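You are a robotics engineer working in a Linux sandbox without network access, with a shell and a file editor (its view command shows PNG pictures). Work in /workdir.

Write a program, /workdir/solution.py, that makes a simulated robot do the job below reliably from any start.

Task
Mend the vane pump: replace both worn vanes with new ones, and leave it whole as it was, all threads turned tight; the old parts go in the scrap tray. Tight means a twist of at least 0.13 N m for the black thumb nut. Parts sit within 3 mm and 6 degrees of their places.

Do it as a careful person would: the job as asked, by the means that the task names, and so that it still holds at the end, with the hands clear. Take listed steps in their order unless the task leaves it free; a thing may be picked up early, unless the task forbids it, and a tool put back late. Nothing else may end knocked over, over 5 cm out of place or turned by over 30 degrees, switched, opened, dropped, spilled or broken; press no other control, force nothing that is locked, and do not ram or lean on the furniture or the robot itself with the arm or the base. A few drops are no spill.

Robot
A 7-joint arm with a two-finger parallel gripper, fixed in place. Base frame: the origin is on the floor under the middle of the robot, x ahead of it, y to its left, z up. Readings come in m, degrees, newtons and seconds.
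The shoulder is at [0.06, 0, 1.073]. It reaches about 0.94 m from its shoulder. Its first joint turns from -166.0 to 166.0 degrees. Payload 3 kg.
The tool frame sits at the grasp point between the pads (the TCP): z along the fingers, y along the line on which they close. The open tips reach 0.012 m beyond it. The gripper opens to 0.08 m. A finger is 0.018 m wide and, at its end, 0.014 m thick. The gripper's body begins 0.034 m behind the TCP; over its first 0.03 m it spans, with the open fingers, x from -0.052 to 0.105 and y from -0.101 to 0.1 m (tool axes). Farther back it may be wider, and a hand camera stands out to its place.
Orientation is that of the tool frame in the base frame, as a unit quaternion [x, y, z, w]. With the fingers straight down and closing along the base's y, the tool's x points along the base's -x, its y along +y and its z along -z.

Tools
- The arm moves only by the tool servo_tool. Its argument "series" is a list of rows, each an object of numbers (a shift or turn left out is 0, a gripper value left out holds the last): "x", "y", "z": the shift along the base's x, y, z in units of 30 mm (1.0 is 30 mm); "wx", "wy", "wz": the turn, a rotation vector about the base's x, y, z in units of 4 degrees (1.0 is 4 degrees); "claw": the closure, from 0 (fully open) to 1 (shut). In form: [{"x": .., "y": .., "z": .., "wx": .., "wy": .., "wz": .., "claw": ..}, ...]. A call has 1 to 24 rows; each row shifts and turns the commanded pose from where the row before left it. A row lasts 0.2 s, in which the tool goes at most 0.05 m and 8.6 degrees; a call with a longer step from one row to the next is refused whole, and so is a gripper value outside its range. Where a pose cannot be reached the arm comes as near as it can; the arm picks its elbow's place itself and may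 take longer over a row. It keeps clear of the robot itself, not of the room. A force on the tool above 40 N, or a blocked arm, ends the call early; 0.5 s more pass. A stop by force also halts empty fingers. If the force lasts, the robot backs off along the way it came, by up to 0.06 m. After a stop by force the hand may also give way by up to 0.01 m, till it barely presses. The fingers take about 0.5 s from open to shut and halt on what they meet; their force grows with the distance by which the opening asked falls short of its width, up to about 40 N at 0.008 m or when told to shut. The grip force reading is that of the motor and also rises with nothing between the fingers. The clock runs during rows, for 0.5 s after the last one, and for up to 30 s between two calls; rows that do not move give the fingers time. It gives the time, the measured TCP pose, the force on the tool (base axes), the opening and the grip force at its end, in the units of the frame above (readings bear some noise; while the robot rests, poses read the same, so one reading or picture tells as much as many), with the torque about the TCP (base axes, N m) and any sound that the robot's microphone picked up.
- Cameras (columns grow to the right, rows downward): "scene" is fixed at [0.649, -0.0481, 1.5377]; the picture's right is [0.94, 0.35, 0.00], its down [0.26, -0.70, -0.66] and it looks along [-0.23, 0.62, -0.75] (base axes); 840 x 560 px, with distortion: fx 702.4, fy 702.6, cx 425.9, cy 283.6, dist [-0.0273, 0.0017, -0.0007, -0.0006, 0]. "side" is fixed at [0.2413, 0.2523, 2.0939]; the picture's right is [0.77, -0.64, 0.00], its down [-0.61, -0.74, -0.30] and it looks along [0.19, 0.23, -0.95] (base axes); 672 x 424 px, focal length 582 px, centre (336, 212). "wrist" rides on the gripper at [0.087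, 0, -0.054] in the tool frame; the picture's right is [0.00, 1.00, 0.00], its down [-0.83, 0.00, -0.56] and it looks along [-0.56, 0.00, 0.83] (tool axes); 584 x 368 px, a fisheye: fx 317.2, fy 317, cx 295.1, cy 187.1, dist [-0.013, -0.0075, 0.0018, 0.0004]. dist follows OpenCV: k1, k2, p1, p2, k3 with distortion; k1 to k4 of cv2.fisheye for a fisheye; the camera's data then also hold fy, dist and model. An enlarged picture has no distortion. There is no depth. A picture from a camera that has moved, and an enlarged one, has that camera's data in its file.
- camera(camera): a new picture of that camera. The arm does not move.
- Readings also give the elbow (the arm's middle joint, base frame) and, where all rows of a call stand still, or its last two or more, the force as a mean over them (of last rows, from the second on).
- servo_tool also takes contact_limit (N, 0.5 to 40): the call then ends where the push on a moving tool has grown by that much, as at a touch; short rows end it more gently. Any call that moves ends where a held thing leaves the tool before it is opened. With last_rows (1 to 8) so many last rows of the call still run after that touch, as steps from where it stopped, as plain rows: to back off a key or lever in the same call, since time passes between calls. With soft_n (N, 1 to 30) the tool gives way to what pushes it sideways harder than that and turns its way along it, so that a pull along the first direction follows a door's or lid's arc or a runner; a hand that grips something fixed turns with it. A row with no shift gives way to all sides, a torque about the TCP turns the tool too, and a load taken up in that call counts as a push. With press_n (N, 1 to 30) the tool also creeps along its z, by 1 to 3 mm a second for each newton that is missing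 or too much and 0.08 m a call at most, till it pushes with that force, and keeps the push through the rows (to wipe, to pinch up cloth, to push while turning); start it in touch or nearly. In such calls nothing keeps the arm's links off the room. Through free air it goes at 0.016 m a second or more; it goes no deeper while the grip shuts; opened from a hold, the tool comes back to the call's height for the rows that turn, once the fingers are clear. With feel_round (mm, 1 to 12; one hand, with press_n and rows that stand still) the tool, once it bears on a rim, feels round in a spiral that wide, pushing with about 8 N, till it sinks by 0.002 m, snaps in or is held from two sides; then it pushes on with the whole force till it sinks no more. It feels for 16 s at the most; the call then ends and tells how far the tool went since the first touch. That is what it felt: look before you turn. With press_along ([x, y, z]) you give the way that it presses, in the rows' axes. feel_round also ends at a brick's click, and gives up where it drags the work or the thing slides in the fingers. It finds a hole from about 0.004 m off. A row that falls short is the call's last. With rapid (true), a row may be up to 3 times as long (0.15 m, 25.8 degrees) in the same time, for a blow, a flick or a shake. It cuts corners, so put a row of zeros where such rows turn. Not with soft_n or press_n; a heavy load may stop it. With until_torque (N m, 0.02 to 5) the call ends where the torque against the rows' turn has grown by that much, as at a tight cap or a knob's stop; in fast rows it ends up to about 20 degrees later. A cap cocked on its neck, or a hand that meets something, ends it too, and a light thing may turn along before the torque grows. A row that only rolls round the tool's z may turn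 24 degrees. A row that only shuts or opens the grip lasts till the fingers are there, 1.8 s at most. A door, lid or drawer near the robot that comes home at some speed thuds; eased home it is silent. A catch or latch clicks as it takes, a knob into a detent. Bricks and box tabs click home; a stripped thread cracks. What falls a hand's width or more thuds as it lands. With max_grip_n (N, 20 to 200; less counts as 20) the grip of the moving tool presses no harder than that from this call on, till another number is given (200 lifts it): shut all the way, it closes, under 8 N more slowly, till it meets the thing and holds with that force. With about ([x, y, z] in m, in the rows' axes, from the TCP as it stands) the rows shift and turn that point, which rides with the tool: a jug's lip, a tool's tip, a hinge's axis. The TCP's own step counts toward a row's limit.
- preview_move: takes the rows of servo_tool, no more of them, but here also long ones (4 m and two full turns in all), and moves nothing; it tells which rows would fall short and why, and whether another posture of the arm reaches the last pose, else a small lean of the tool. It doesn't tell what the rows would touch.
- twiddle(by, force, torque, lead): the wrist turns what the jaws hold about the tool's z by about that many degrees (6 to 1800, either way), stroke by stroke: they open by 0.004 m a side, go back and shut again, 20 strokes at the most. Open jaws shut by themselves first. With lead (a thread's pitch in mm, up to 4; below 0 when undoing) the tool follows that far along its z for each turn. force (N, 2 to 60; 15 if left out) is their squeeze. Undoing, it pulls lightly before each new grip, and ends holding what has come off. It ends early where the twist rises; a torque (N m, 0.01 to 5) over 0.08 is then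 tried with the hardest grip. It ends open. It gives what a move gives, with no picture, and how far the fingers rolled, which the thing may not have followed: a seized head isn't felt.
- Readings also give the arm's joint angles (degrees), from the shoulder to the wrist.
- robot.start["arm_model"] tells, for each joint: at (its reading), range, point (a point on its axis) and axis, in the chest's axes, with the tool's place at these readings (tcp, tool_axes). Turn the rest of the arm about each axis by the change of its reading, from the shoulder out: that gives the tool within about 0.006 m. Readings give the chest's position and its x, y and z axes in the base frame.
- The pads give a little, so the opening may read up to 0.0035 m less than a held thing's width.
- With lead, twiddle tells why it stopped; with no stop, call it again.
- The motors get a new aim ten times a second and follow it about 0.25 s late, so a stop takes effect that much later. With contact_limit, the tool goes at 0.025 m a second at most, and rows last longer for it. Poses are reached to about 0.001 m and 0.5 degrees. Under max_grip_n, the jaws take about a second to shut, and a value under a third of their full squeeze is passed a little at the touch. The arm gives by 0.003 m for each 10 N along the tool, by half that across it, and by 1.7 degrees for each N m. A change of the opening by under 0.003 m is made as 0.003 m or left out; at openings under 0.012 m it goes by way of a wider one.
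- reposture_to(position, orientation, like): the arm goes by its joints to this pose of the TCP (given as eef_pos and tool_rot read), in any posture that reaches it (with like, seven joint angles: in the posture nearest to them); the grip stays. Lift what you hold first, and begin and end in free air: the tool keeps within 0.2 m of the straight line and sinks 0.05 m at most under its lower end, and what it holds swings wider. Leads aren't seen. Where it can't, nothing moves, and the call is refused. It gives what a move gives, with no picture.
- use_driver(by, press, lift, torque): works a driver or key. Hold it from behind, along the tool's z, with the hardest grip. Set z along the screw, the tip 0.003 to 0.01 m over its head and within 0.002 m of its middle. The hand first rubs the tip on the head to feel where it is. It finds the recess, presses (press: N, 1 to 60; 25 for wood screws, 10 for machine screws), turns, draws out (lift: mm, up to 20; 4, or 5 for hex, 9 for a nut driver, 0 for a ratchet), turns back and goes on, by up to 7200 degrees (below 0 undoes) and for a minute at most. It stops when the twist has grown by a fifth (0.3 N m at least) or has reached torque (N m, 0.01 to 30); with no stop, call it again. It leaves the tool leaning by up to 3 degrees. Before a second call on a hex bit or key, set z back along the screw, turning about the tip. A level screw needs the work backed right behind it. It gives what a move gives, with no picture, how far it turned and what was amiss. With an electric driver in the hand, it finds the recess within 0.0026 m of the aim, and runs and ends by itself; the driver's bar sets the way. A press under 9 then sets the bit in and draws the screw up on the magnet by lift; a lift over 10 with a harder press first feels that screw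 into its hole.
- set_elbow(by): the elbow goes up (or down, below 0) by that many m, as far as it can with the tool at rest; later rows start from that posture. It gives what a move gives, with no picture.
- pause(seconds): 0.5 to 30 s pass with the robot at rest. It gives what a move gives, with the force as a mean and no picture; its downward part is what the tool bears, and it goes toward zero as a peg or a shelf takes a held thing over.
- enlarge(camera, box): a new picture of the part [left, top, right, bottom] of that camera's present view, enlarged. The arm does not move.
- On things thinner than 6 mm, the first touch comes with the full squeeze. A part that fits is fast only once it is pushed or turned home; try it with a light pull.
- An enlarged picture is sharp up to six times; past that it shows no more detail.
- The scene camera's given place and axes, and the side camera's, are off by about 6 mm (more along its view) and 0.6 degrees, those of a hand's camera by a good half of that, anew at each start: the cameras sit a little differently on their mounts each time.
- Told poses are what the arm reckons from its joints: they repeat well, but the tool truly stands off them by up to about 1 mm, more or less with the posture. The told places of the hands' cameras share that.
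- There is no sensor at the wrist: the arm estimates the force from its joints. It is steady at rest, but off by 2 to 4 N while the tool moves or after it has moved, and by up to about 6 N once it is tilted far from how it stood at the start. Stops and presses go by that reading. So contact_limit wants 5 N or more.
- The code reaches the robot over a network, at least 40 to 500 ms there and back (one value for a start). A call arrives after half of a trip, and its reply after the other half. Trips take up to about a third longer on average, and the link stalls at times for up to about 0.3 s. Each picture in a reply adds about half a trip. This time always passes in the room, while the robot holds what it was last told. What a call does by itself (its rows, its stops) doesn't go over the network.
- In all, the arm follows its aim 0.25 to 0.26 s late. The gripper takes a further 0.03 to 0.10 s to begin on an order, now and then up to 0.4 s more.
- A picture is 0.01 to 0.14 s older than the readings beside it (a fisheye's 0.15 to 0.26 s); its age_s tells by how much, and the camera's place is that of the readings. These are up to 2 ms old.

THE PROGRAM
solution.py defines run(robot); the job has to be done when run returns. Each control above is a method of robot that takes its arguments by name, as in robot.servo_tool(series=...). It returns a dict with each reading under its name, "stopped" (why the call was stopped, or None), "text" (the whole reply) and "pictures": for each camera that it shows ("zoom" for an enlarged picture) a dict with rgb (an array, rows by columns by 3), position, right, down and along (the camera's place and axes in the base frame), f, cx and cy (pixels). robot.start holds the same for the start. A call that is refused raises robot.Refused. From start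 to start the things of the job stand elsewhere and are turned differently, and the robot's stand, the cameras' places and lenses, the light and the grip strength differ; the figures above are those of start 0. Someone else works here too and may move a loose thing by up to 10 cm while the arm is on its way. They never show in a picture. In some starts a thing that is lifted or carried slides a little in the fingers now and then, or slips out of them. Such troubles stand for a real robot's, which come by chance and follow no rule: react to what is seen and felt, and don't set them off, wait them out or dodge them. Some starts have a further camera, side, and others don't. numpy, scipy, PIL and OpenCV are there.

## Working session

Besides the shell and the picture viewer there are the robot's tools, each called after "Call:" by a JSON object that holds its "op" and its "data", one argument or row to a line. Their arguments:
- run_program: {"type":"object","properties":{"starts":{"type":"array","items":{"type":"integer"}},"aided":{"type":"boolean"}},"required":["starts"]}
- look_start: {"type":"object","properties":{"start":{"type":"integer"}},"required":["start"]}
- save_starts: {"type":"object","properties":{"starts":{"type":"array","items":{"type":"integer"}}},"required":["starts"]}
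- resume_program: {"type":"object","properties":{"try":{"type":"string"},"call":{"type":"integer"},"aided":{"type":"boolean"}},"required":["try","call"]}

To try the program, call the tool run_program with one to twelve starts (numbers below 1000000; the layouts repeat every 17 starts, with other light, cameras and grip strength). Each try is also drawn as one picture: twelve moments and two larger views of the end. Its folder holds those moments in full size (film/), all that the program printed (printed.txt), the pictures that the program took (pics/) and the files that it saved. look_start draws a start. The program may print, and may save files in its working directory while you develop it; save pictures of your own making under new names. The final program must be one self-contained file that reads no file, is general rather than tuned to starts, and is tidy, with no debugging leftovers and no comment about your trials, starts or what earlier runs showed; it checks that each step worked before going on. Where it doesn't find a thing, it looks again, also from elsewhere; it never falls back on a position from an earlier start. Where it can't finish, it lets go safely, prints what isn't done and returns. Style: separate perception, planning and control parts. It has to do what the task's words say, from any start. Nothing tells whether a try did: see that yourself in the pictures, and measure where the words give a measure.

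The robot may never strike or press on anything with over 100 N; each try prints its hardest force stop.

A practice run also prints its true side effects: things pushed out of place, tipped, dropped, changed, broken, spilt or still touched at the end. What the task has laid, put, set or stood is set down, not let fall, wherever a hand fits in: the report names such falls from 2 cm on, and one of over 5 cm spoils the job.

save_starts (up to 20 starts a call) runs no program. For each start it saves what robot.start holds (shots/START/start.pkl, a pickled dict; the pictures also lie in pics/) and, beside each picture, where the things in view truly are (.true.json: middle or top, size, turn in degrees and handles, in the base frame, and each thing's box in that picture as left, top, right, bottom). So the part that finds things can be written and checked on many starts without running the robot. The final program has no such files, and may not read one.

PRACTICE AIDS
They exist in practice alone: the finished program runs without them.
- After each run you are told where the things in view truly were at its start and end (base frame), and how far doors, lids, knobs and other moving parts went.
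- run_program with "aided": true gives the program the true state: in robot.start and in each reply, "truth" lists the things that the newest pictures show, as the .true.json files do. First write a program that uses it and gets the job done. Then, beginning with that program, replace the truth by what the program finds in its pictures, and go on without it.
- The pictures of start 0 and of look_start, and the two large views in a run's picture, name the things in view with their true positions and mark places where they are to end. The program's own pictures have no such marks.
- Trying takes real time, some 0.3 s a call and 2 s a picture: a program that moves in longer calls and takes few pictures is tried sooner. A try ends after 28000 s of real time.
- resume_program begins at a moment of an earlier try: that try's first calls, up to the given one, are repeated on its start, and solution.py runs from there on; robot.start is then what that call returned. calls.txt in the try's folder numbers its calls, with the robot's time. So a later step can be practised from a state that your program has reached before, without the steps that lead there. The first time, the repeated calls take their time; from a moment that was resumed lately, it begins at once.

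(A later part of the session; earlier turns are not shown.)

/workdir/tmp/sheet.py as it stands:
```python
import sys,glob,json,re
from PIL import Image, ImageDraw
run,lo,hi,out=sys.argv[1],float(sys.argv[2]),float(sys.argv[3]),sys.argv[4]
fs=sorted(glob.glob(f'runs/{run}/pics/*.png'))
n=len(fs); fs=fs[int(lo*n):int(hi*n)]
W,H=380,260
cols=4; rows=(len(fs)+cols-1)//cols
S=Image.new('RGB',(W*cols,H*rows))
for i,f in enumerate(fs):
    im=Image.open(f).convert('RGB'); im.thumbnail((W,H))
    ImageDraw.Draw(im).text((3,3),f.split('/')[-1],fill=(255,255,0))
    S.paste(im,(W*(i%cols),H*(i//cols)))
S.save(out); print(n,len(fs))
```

View /workdir/tmp/s130.png

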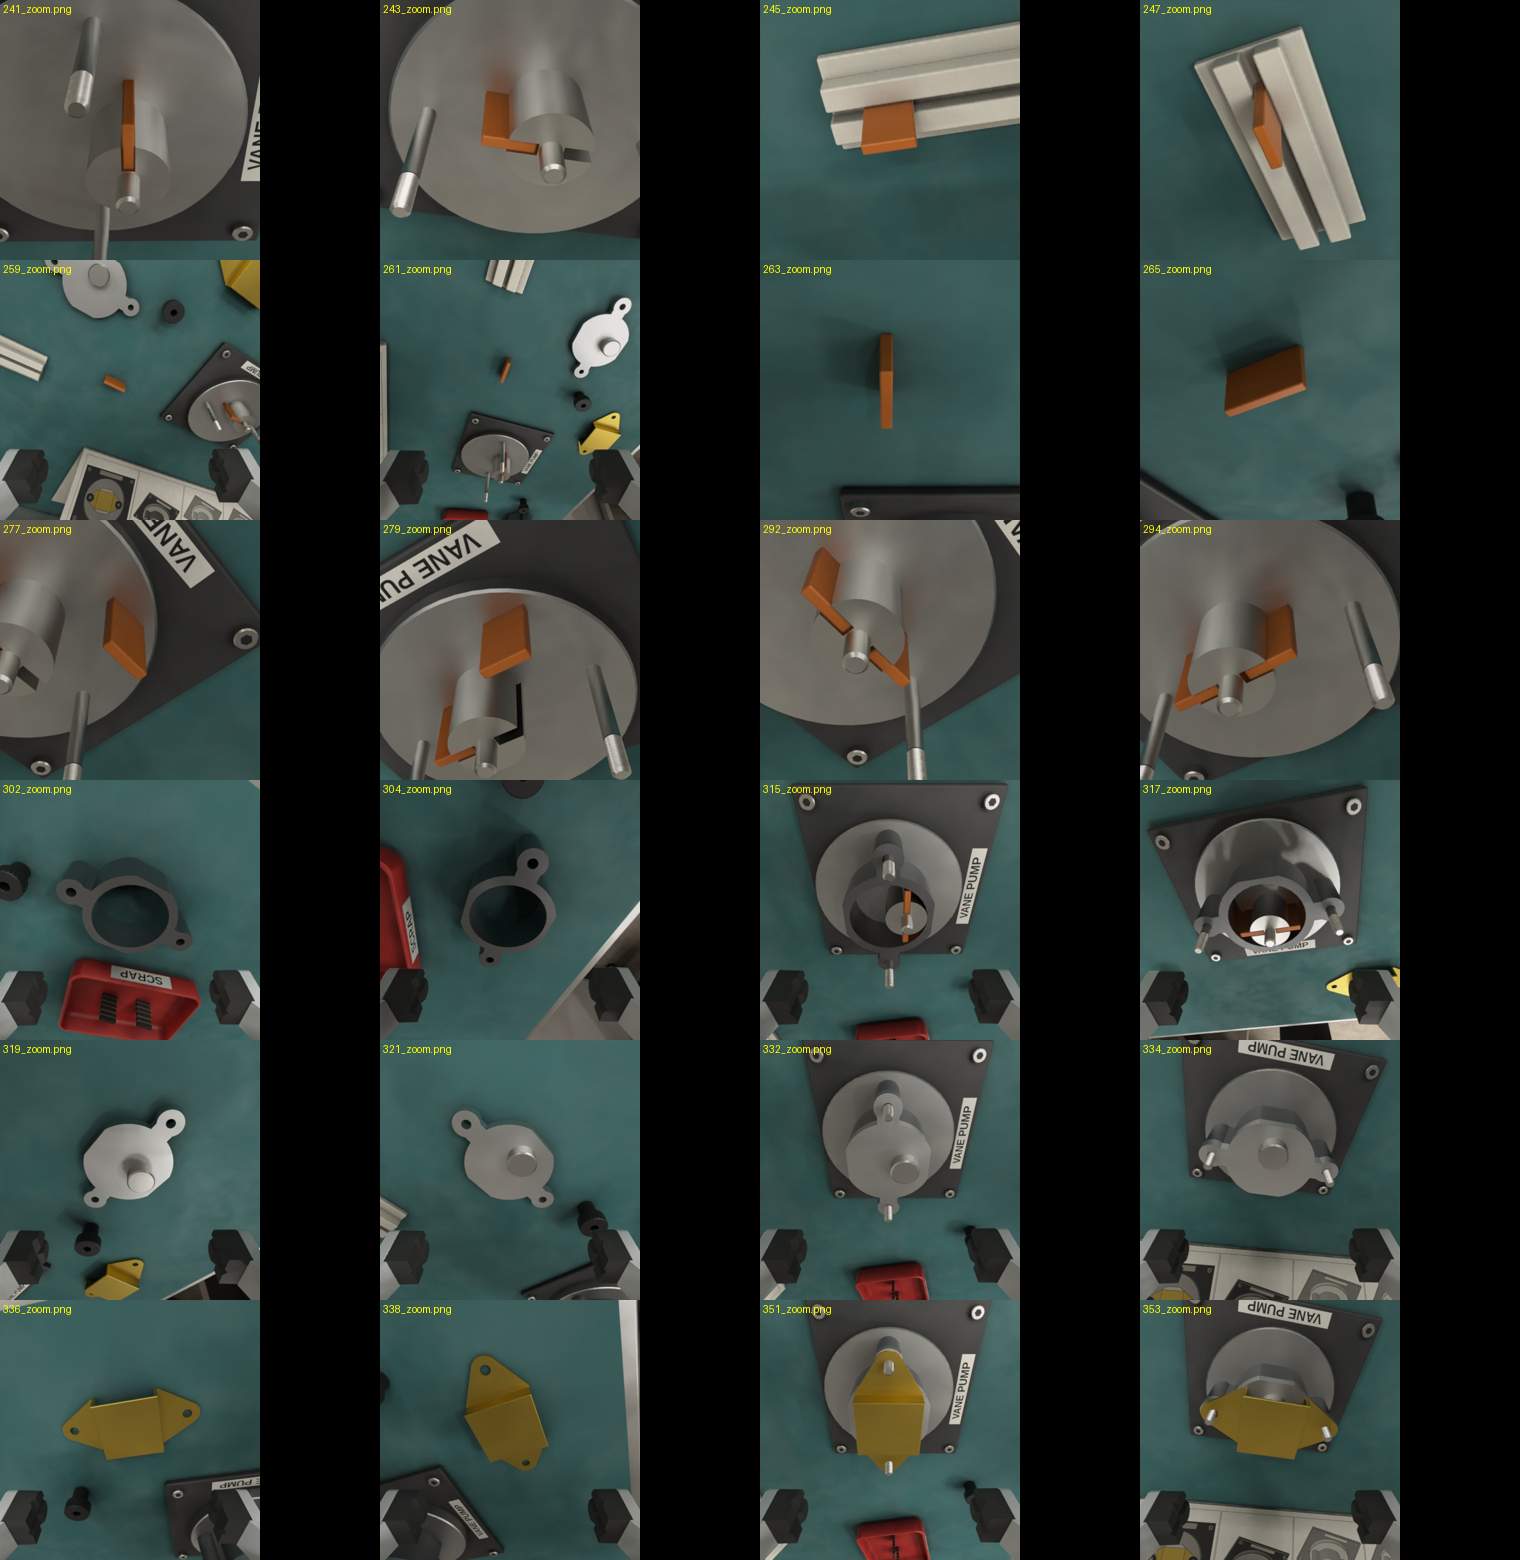

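View /workdir/tmp/s127.png

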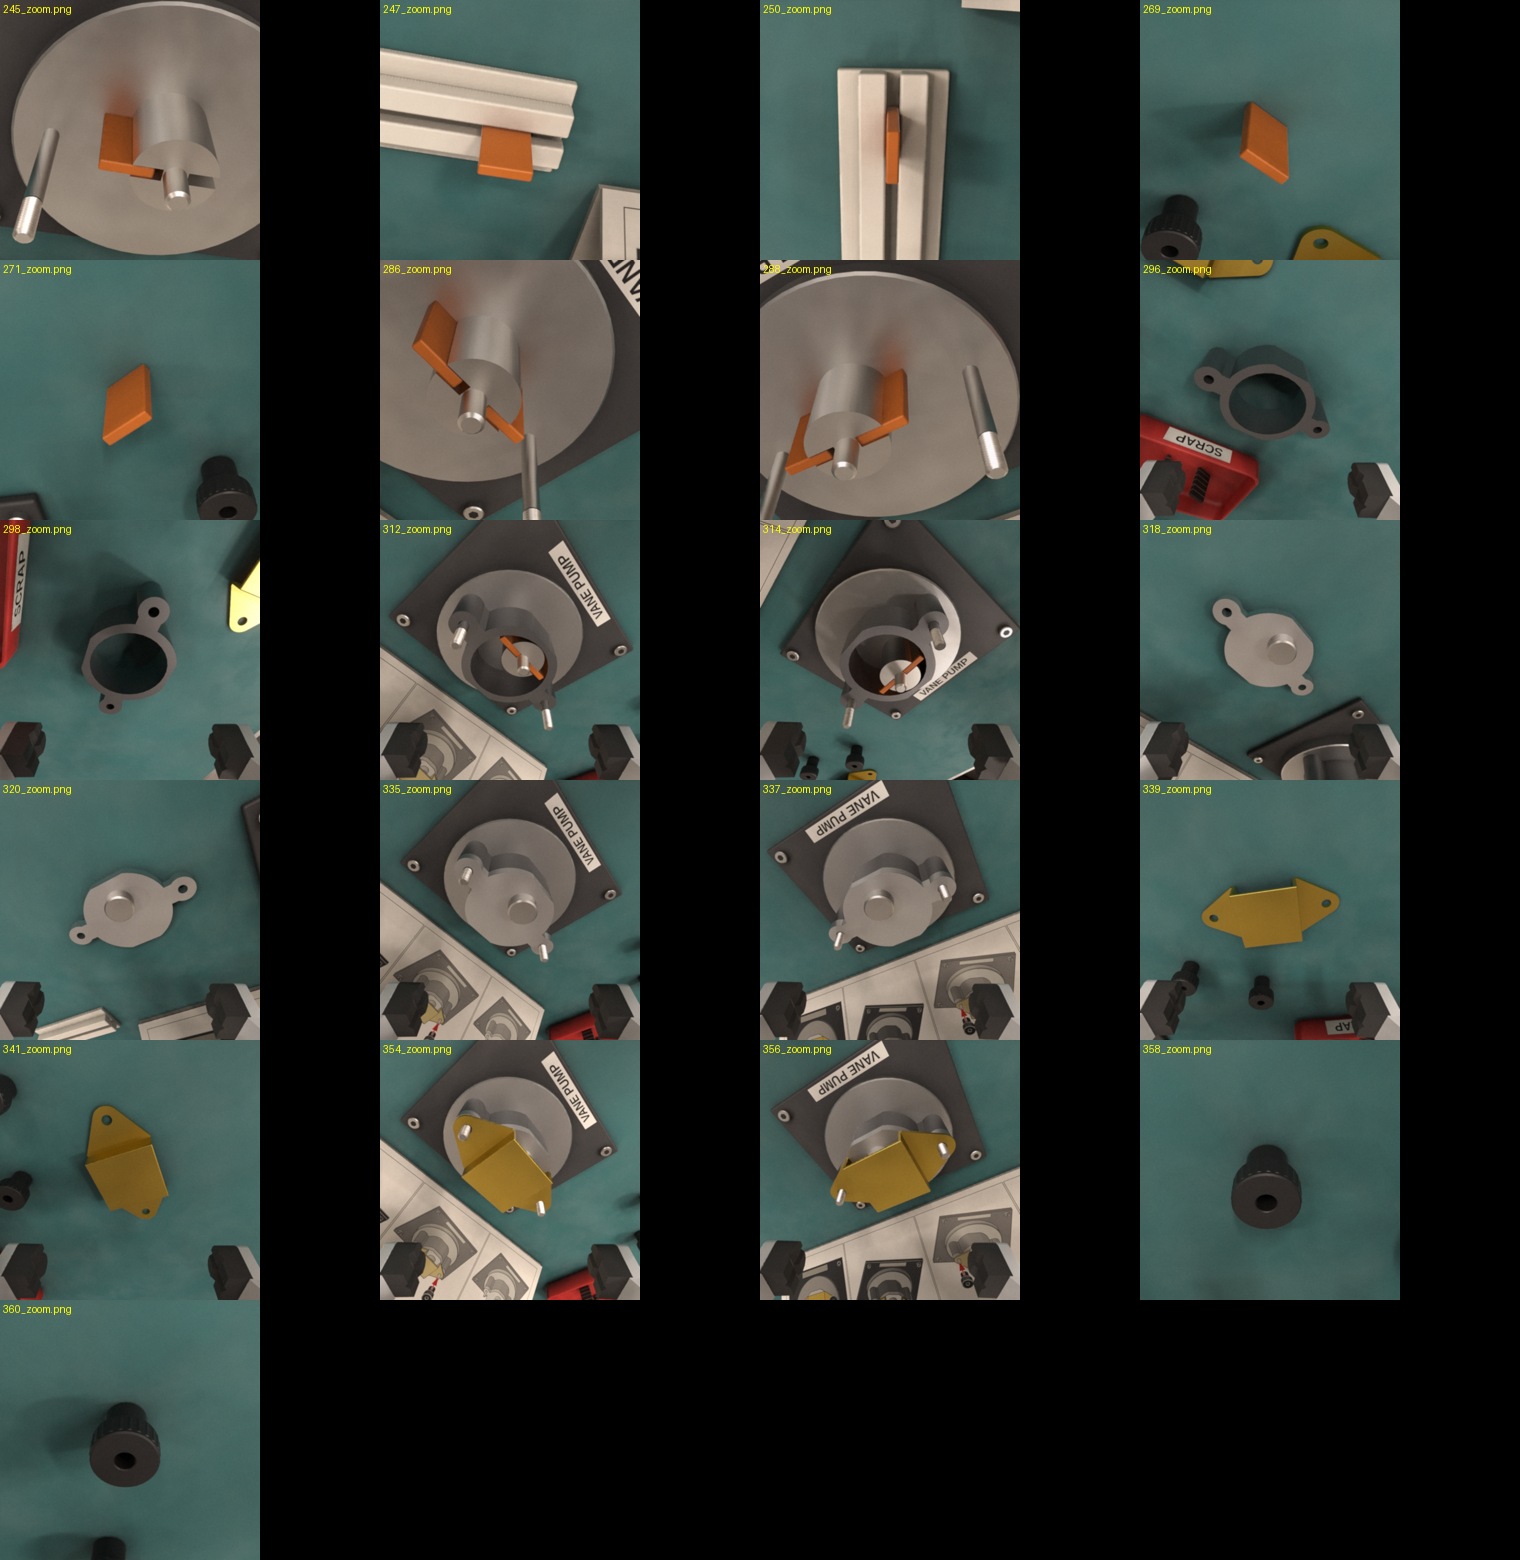

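```bash
cd /workdir && python3 tmp/sheet.py 018_start125 0.08 0.40 tmp/s125.png; cat runs/018_start125/printed.txt; grep -n "the nut is not between the fingers" -B28 -A22 solution.py; sed -n 20,120p runs/018_start125/calls.txt | tr '\n' ';'
```

```text
88 28
Trouble in the step 'take a thumb nut off': the nut is not between the fingers.
A thumb nut takes 0.19 N m.
solution.py:526: RuntimeWarning: overflow encountered in square
  hits, chance = [np.exp(-(view.edge_distances[(ways + by) % View.WAYS, rows, columns] / slack) ** 2)
A thumb nut takes 0.22 N m.
The pump is mended.
1614-
1615-    # ---- Turning a nut
1616-
1617-    def stroke_start(self, nut, way):
1618-        """Brings the open fingers round the nut, with the wrist wound back for a stroke that way (1 undoes)."""
1619-        spot = np.array([np.sign(nut.pose[0, 3]) * STUD_X, 0.0, NUT_Z + (15.0 if way > 0 else 16.2)])
1620-        start = fingers_down(spot, self.planner.yaw_for_roll(spot, ROLL_MIDDLE + way * self.STROKE / 2))
1621-        hover = self.hover(start)
1622-        self.travel(hover, self.NUT_OPENING + 4)
1623-        self.arm.settle(hover)
1624-        nut.sure = False
1625-        if self.arm.feel_to(start, 8):
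1626-            raise Trouble("something is in the way of the fingers")
1627-        self.arm.settle(start)
1628-        return start
1629-
1630-    def strokes(self, start, turns):
1631-        """Turns the nut between the fingers by at least so many turns (above 0 undoes), following its thread."""
1632-        arm, way = self.arm, np.sign(turns)
1633-        for stroke in range(int(np.ceil(abs(turns) * 360 / self.STROKE))):
1634-            press = 1.2 if way < 0 and stroke < 2 else 0.0
1635-            force = self.HARDEST_GRIP if way > 0 and stroke == 0 else self.NUT_GRIP_FORCE
1636-            lead = way * self.PITCH * self.STROKE / 360
1637-            forth = arm.rows(arm.tool, start, 30.0) + [arm.claw(0), arm.row(-press * Z)]
1638-            stopped = arm.servo(forth + arm.roll_rows(way * self.STROKE, lead), max_grip_n=force)
1639-            held = arm.holds(NUT.grip[1])
1640-            if stopped or not held:
1641-                arm.open(self.NUT_OPENING)
1642:                raise Trouble(stopped or "the nut is not between the fingers")
1643-            if arm.servo([arm.claw(self.NUT_OPENING)] + arm.roll_rows(-way * self.STROKE, press - lead)):
1644-                raise Trouble("the hand was stopped while it turned")
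1645-
1646-    def tighten(self, start):
1647-        """Turns the nut on with the hardest grip, in which it slips once tight; gives the torque that this takes."""
1648-        arm, degrees, count = self.arm, -6.0, 12
1649-        arm.settle(start)
1650-        idle = arm.twist(degrees, count)
1651-        arm.servo(arm.roll_rows(-degrees * (count + 4)))
1652-        arm.grip(self.HARDEST_GRIP)
1653-        arm.twist(4 * degrees, 1)
1654-        loaded = arm.twist(degrees, count)
1655-        arm.open(self.NUT_OPENING)
1656-        return loaded - idle
1657-
1658-
1659-# ======================================================================================
1660-# The job: a list of steps, each repeated till its result is seen
1661-# ======================================================================================
1662-
1663-class Job(Worker):
1664-    """Each step looks at how things stand, and either finds its work done (True) or takes it further."""
20 52.7 s servo_tool;21 52.8 s enlarge;22 56.4 s servo_tool;23 56.5 s enlarge;24 64.8 s servo_tool;25 64.9 s enlarge;26 69.2 s servo_tool;27 69.2 s enlarge;28 81.9 s servo_tool;29 83.3 s servo_tool;30 83.3 s enlarge;31 88.8 s servo_tool;32 90.4 s servo_tool;33 90.5 s enlarge;34 98.5 s servo_tool;35 100.1 s servo_tool;36 103.7 s servo_tool;37 107.3 s servo_tool;38 111.0 s servo_tool;39 114.2 s servo_tool;40 118.0 s servo_tool;41 121.6 s servo_tool;42 125.6 s servo_tool;43 129.2 s servo_tool;44 133.0 s servo_tool;45 136.8 s servo_tool;46 140.4 s servo_tool;47 144.0 s servo_tool;48 147.8 s servo_tool;49 150.9 s servo_tool;50 154.8 s servo_tool;51 158.4 s servo_tool;52 162.3 s servo_tool;53 165.4 s servo_tool;54 169.3 s servo_tool;55 172.7 s servo_tool;56 174.3 s servo_tool;57 180.0 s servo_tool;58 181.8 s servo_tool;59 183.5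 s servo_tool;60 184.9 s servo_tool;61 186.1 s servo_tool;62 190.0 s servo_tool;63 192.0 s servo_tool;64 193.6 s servo_tool;65 194.8 s servo_tool;66 196.4 s servo_tool;67 198.8 s servo_tool;68 200.3 s reposture_to;69 205.5 s servo_tool;70 206.5 s servo_tool;71 208.1 s servo_tool;72 211.7 s servo_tool;73 215.3 s servo_tool;74 219.1 s servo_tool;75 222.7 s servo_tool;76 226.5 s servo_tool;77 230.1 s servo_tool;78 234.1 s servo_tool;79 237.7 s servo_tool;80 241.4 s servo_tool;81 245.5 s servo_tool;82 249.3 s servo_tool;83 253.0 s servo_tool;84 256.8 s servo_tool;85 260.4 s servo_tool;86 264.1 s servo_tool;87 267.8 s servo_tool;88 271.5 s servo_tool;89 274.7 s servo_tool;90 278.7 s servo_tool;91 279.9 s servo_tool;92 281.3 s servo_tool;93 283.3 s servo_tool;94 286.8 s reposture_to;95 290.3 s servo_tool;96 290.4 s enlarge;97 294.1 s servo_tool;98 294.2 s enlarge;99 300.3 s servo_tool;100 300.4 s enlarge;101 303.6 s servo_tool;102 303.7 s enlarge;103 309.6 s servo_tool;104 309.7 s enlarge;105 312.9 s servo_tool;106 313.0 s enlarge;107 319.7 s servo_tool;108 321.5 s servo_tool;109 322.9 s servo_tool;110 324.4 s servo_tool;111 327.7 s servo_tool;112 329.7 s servo_tool;113 331.3 s servo_tool;114 332.5 s servo_tool;115 334.5 s servo_tool;116 338.4 s servo_tool;117 340.4 s servo_tool;118 341.8 s servo_tool;119 343.8 s servo_tool;120 347.1 s servo_tool;
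```

View /workdir/tmp/s125.png

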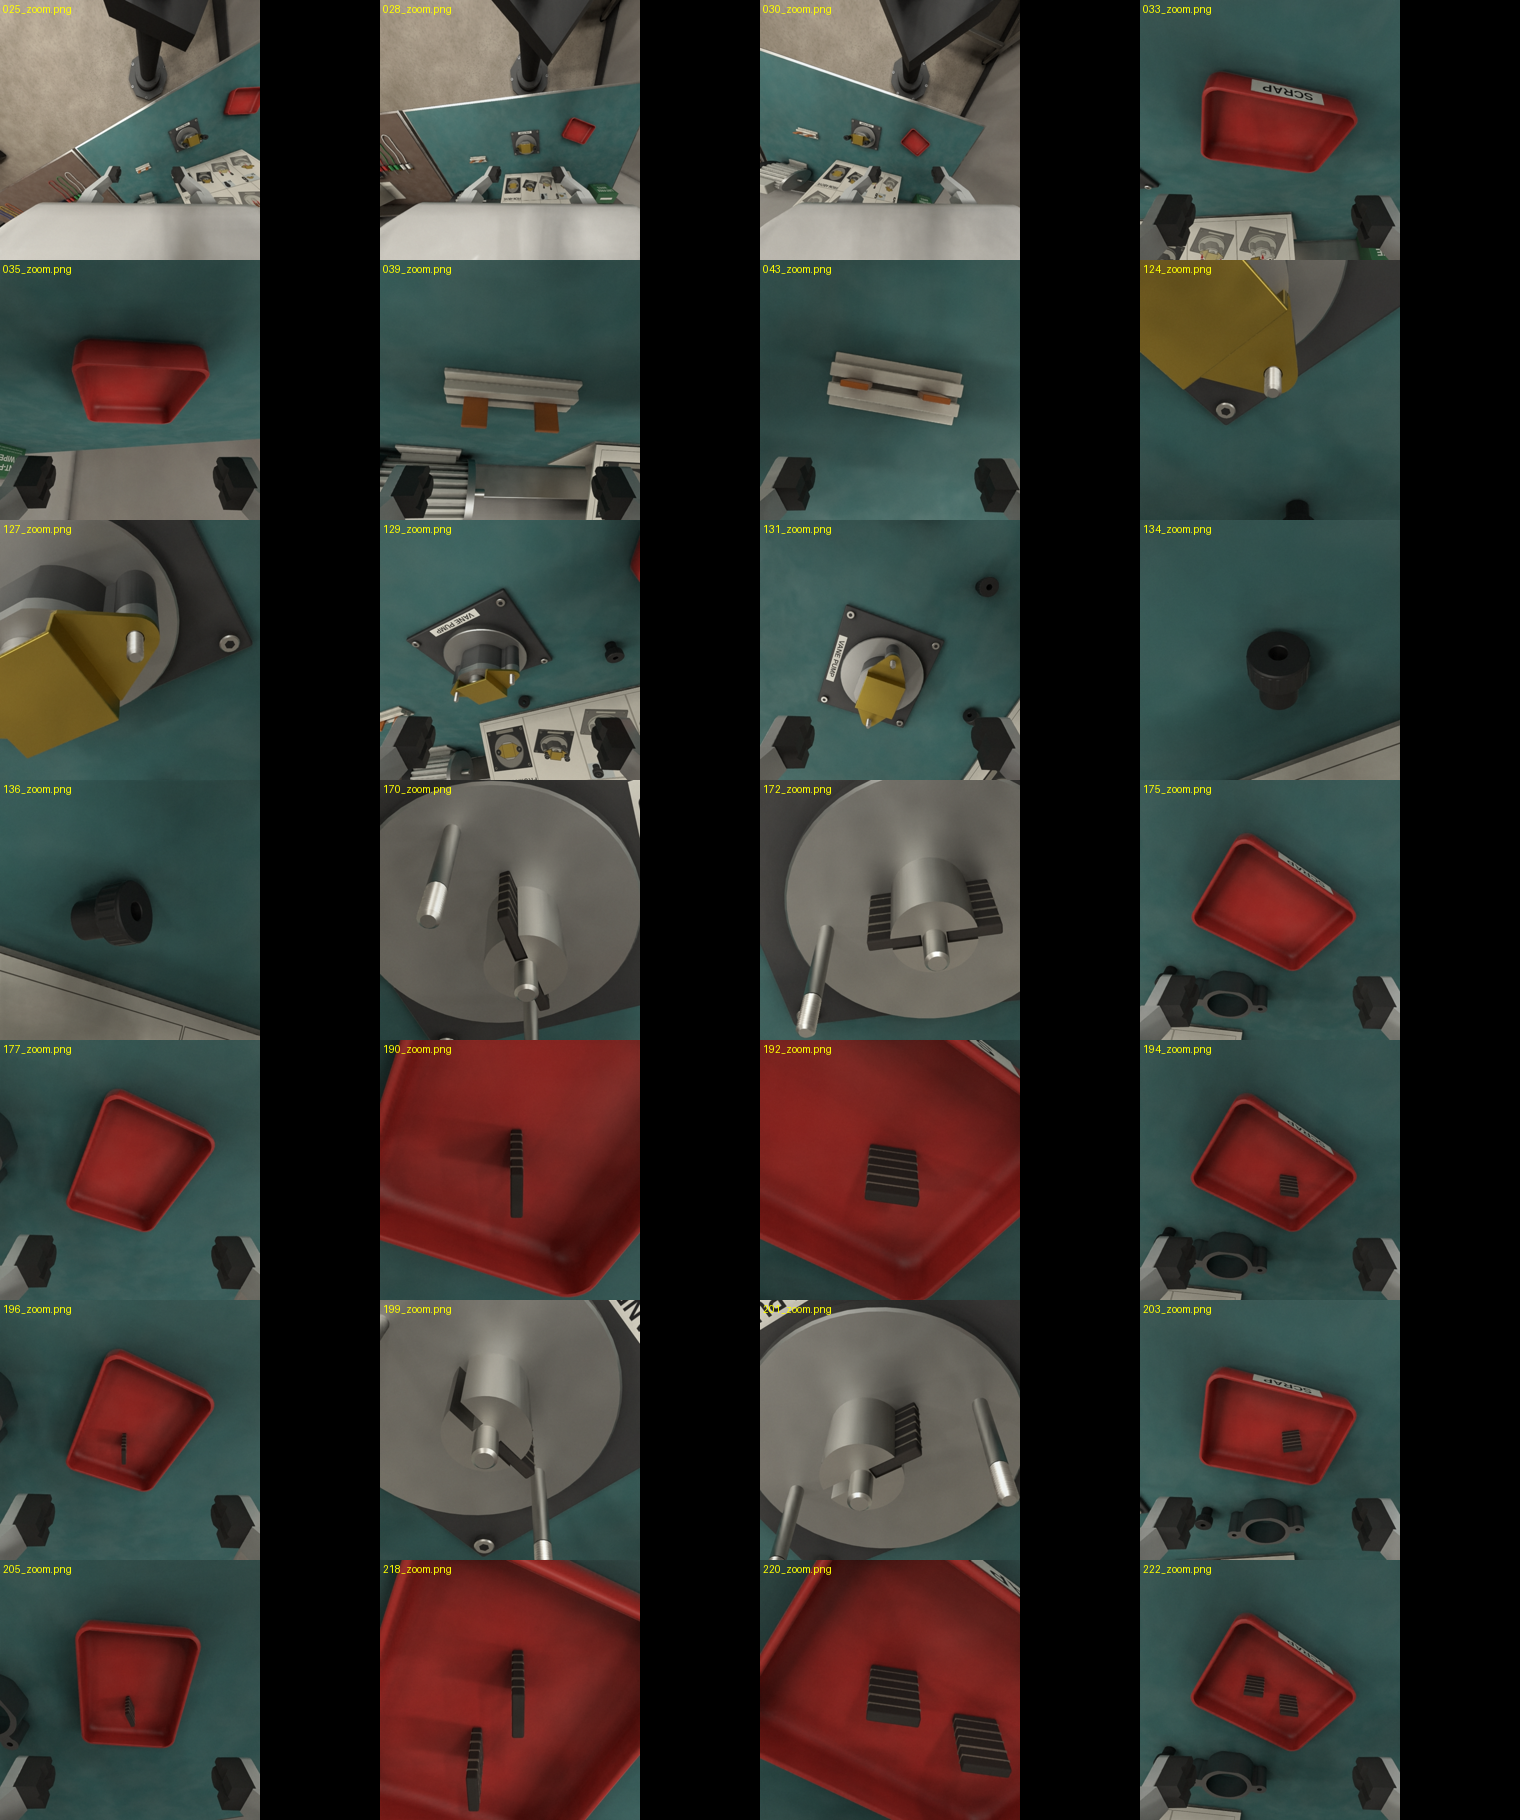

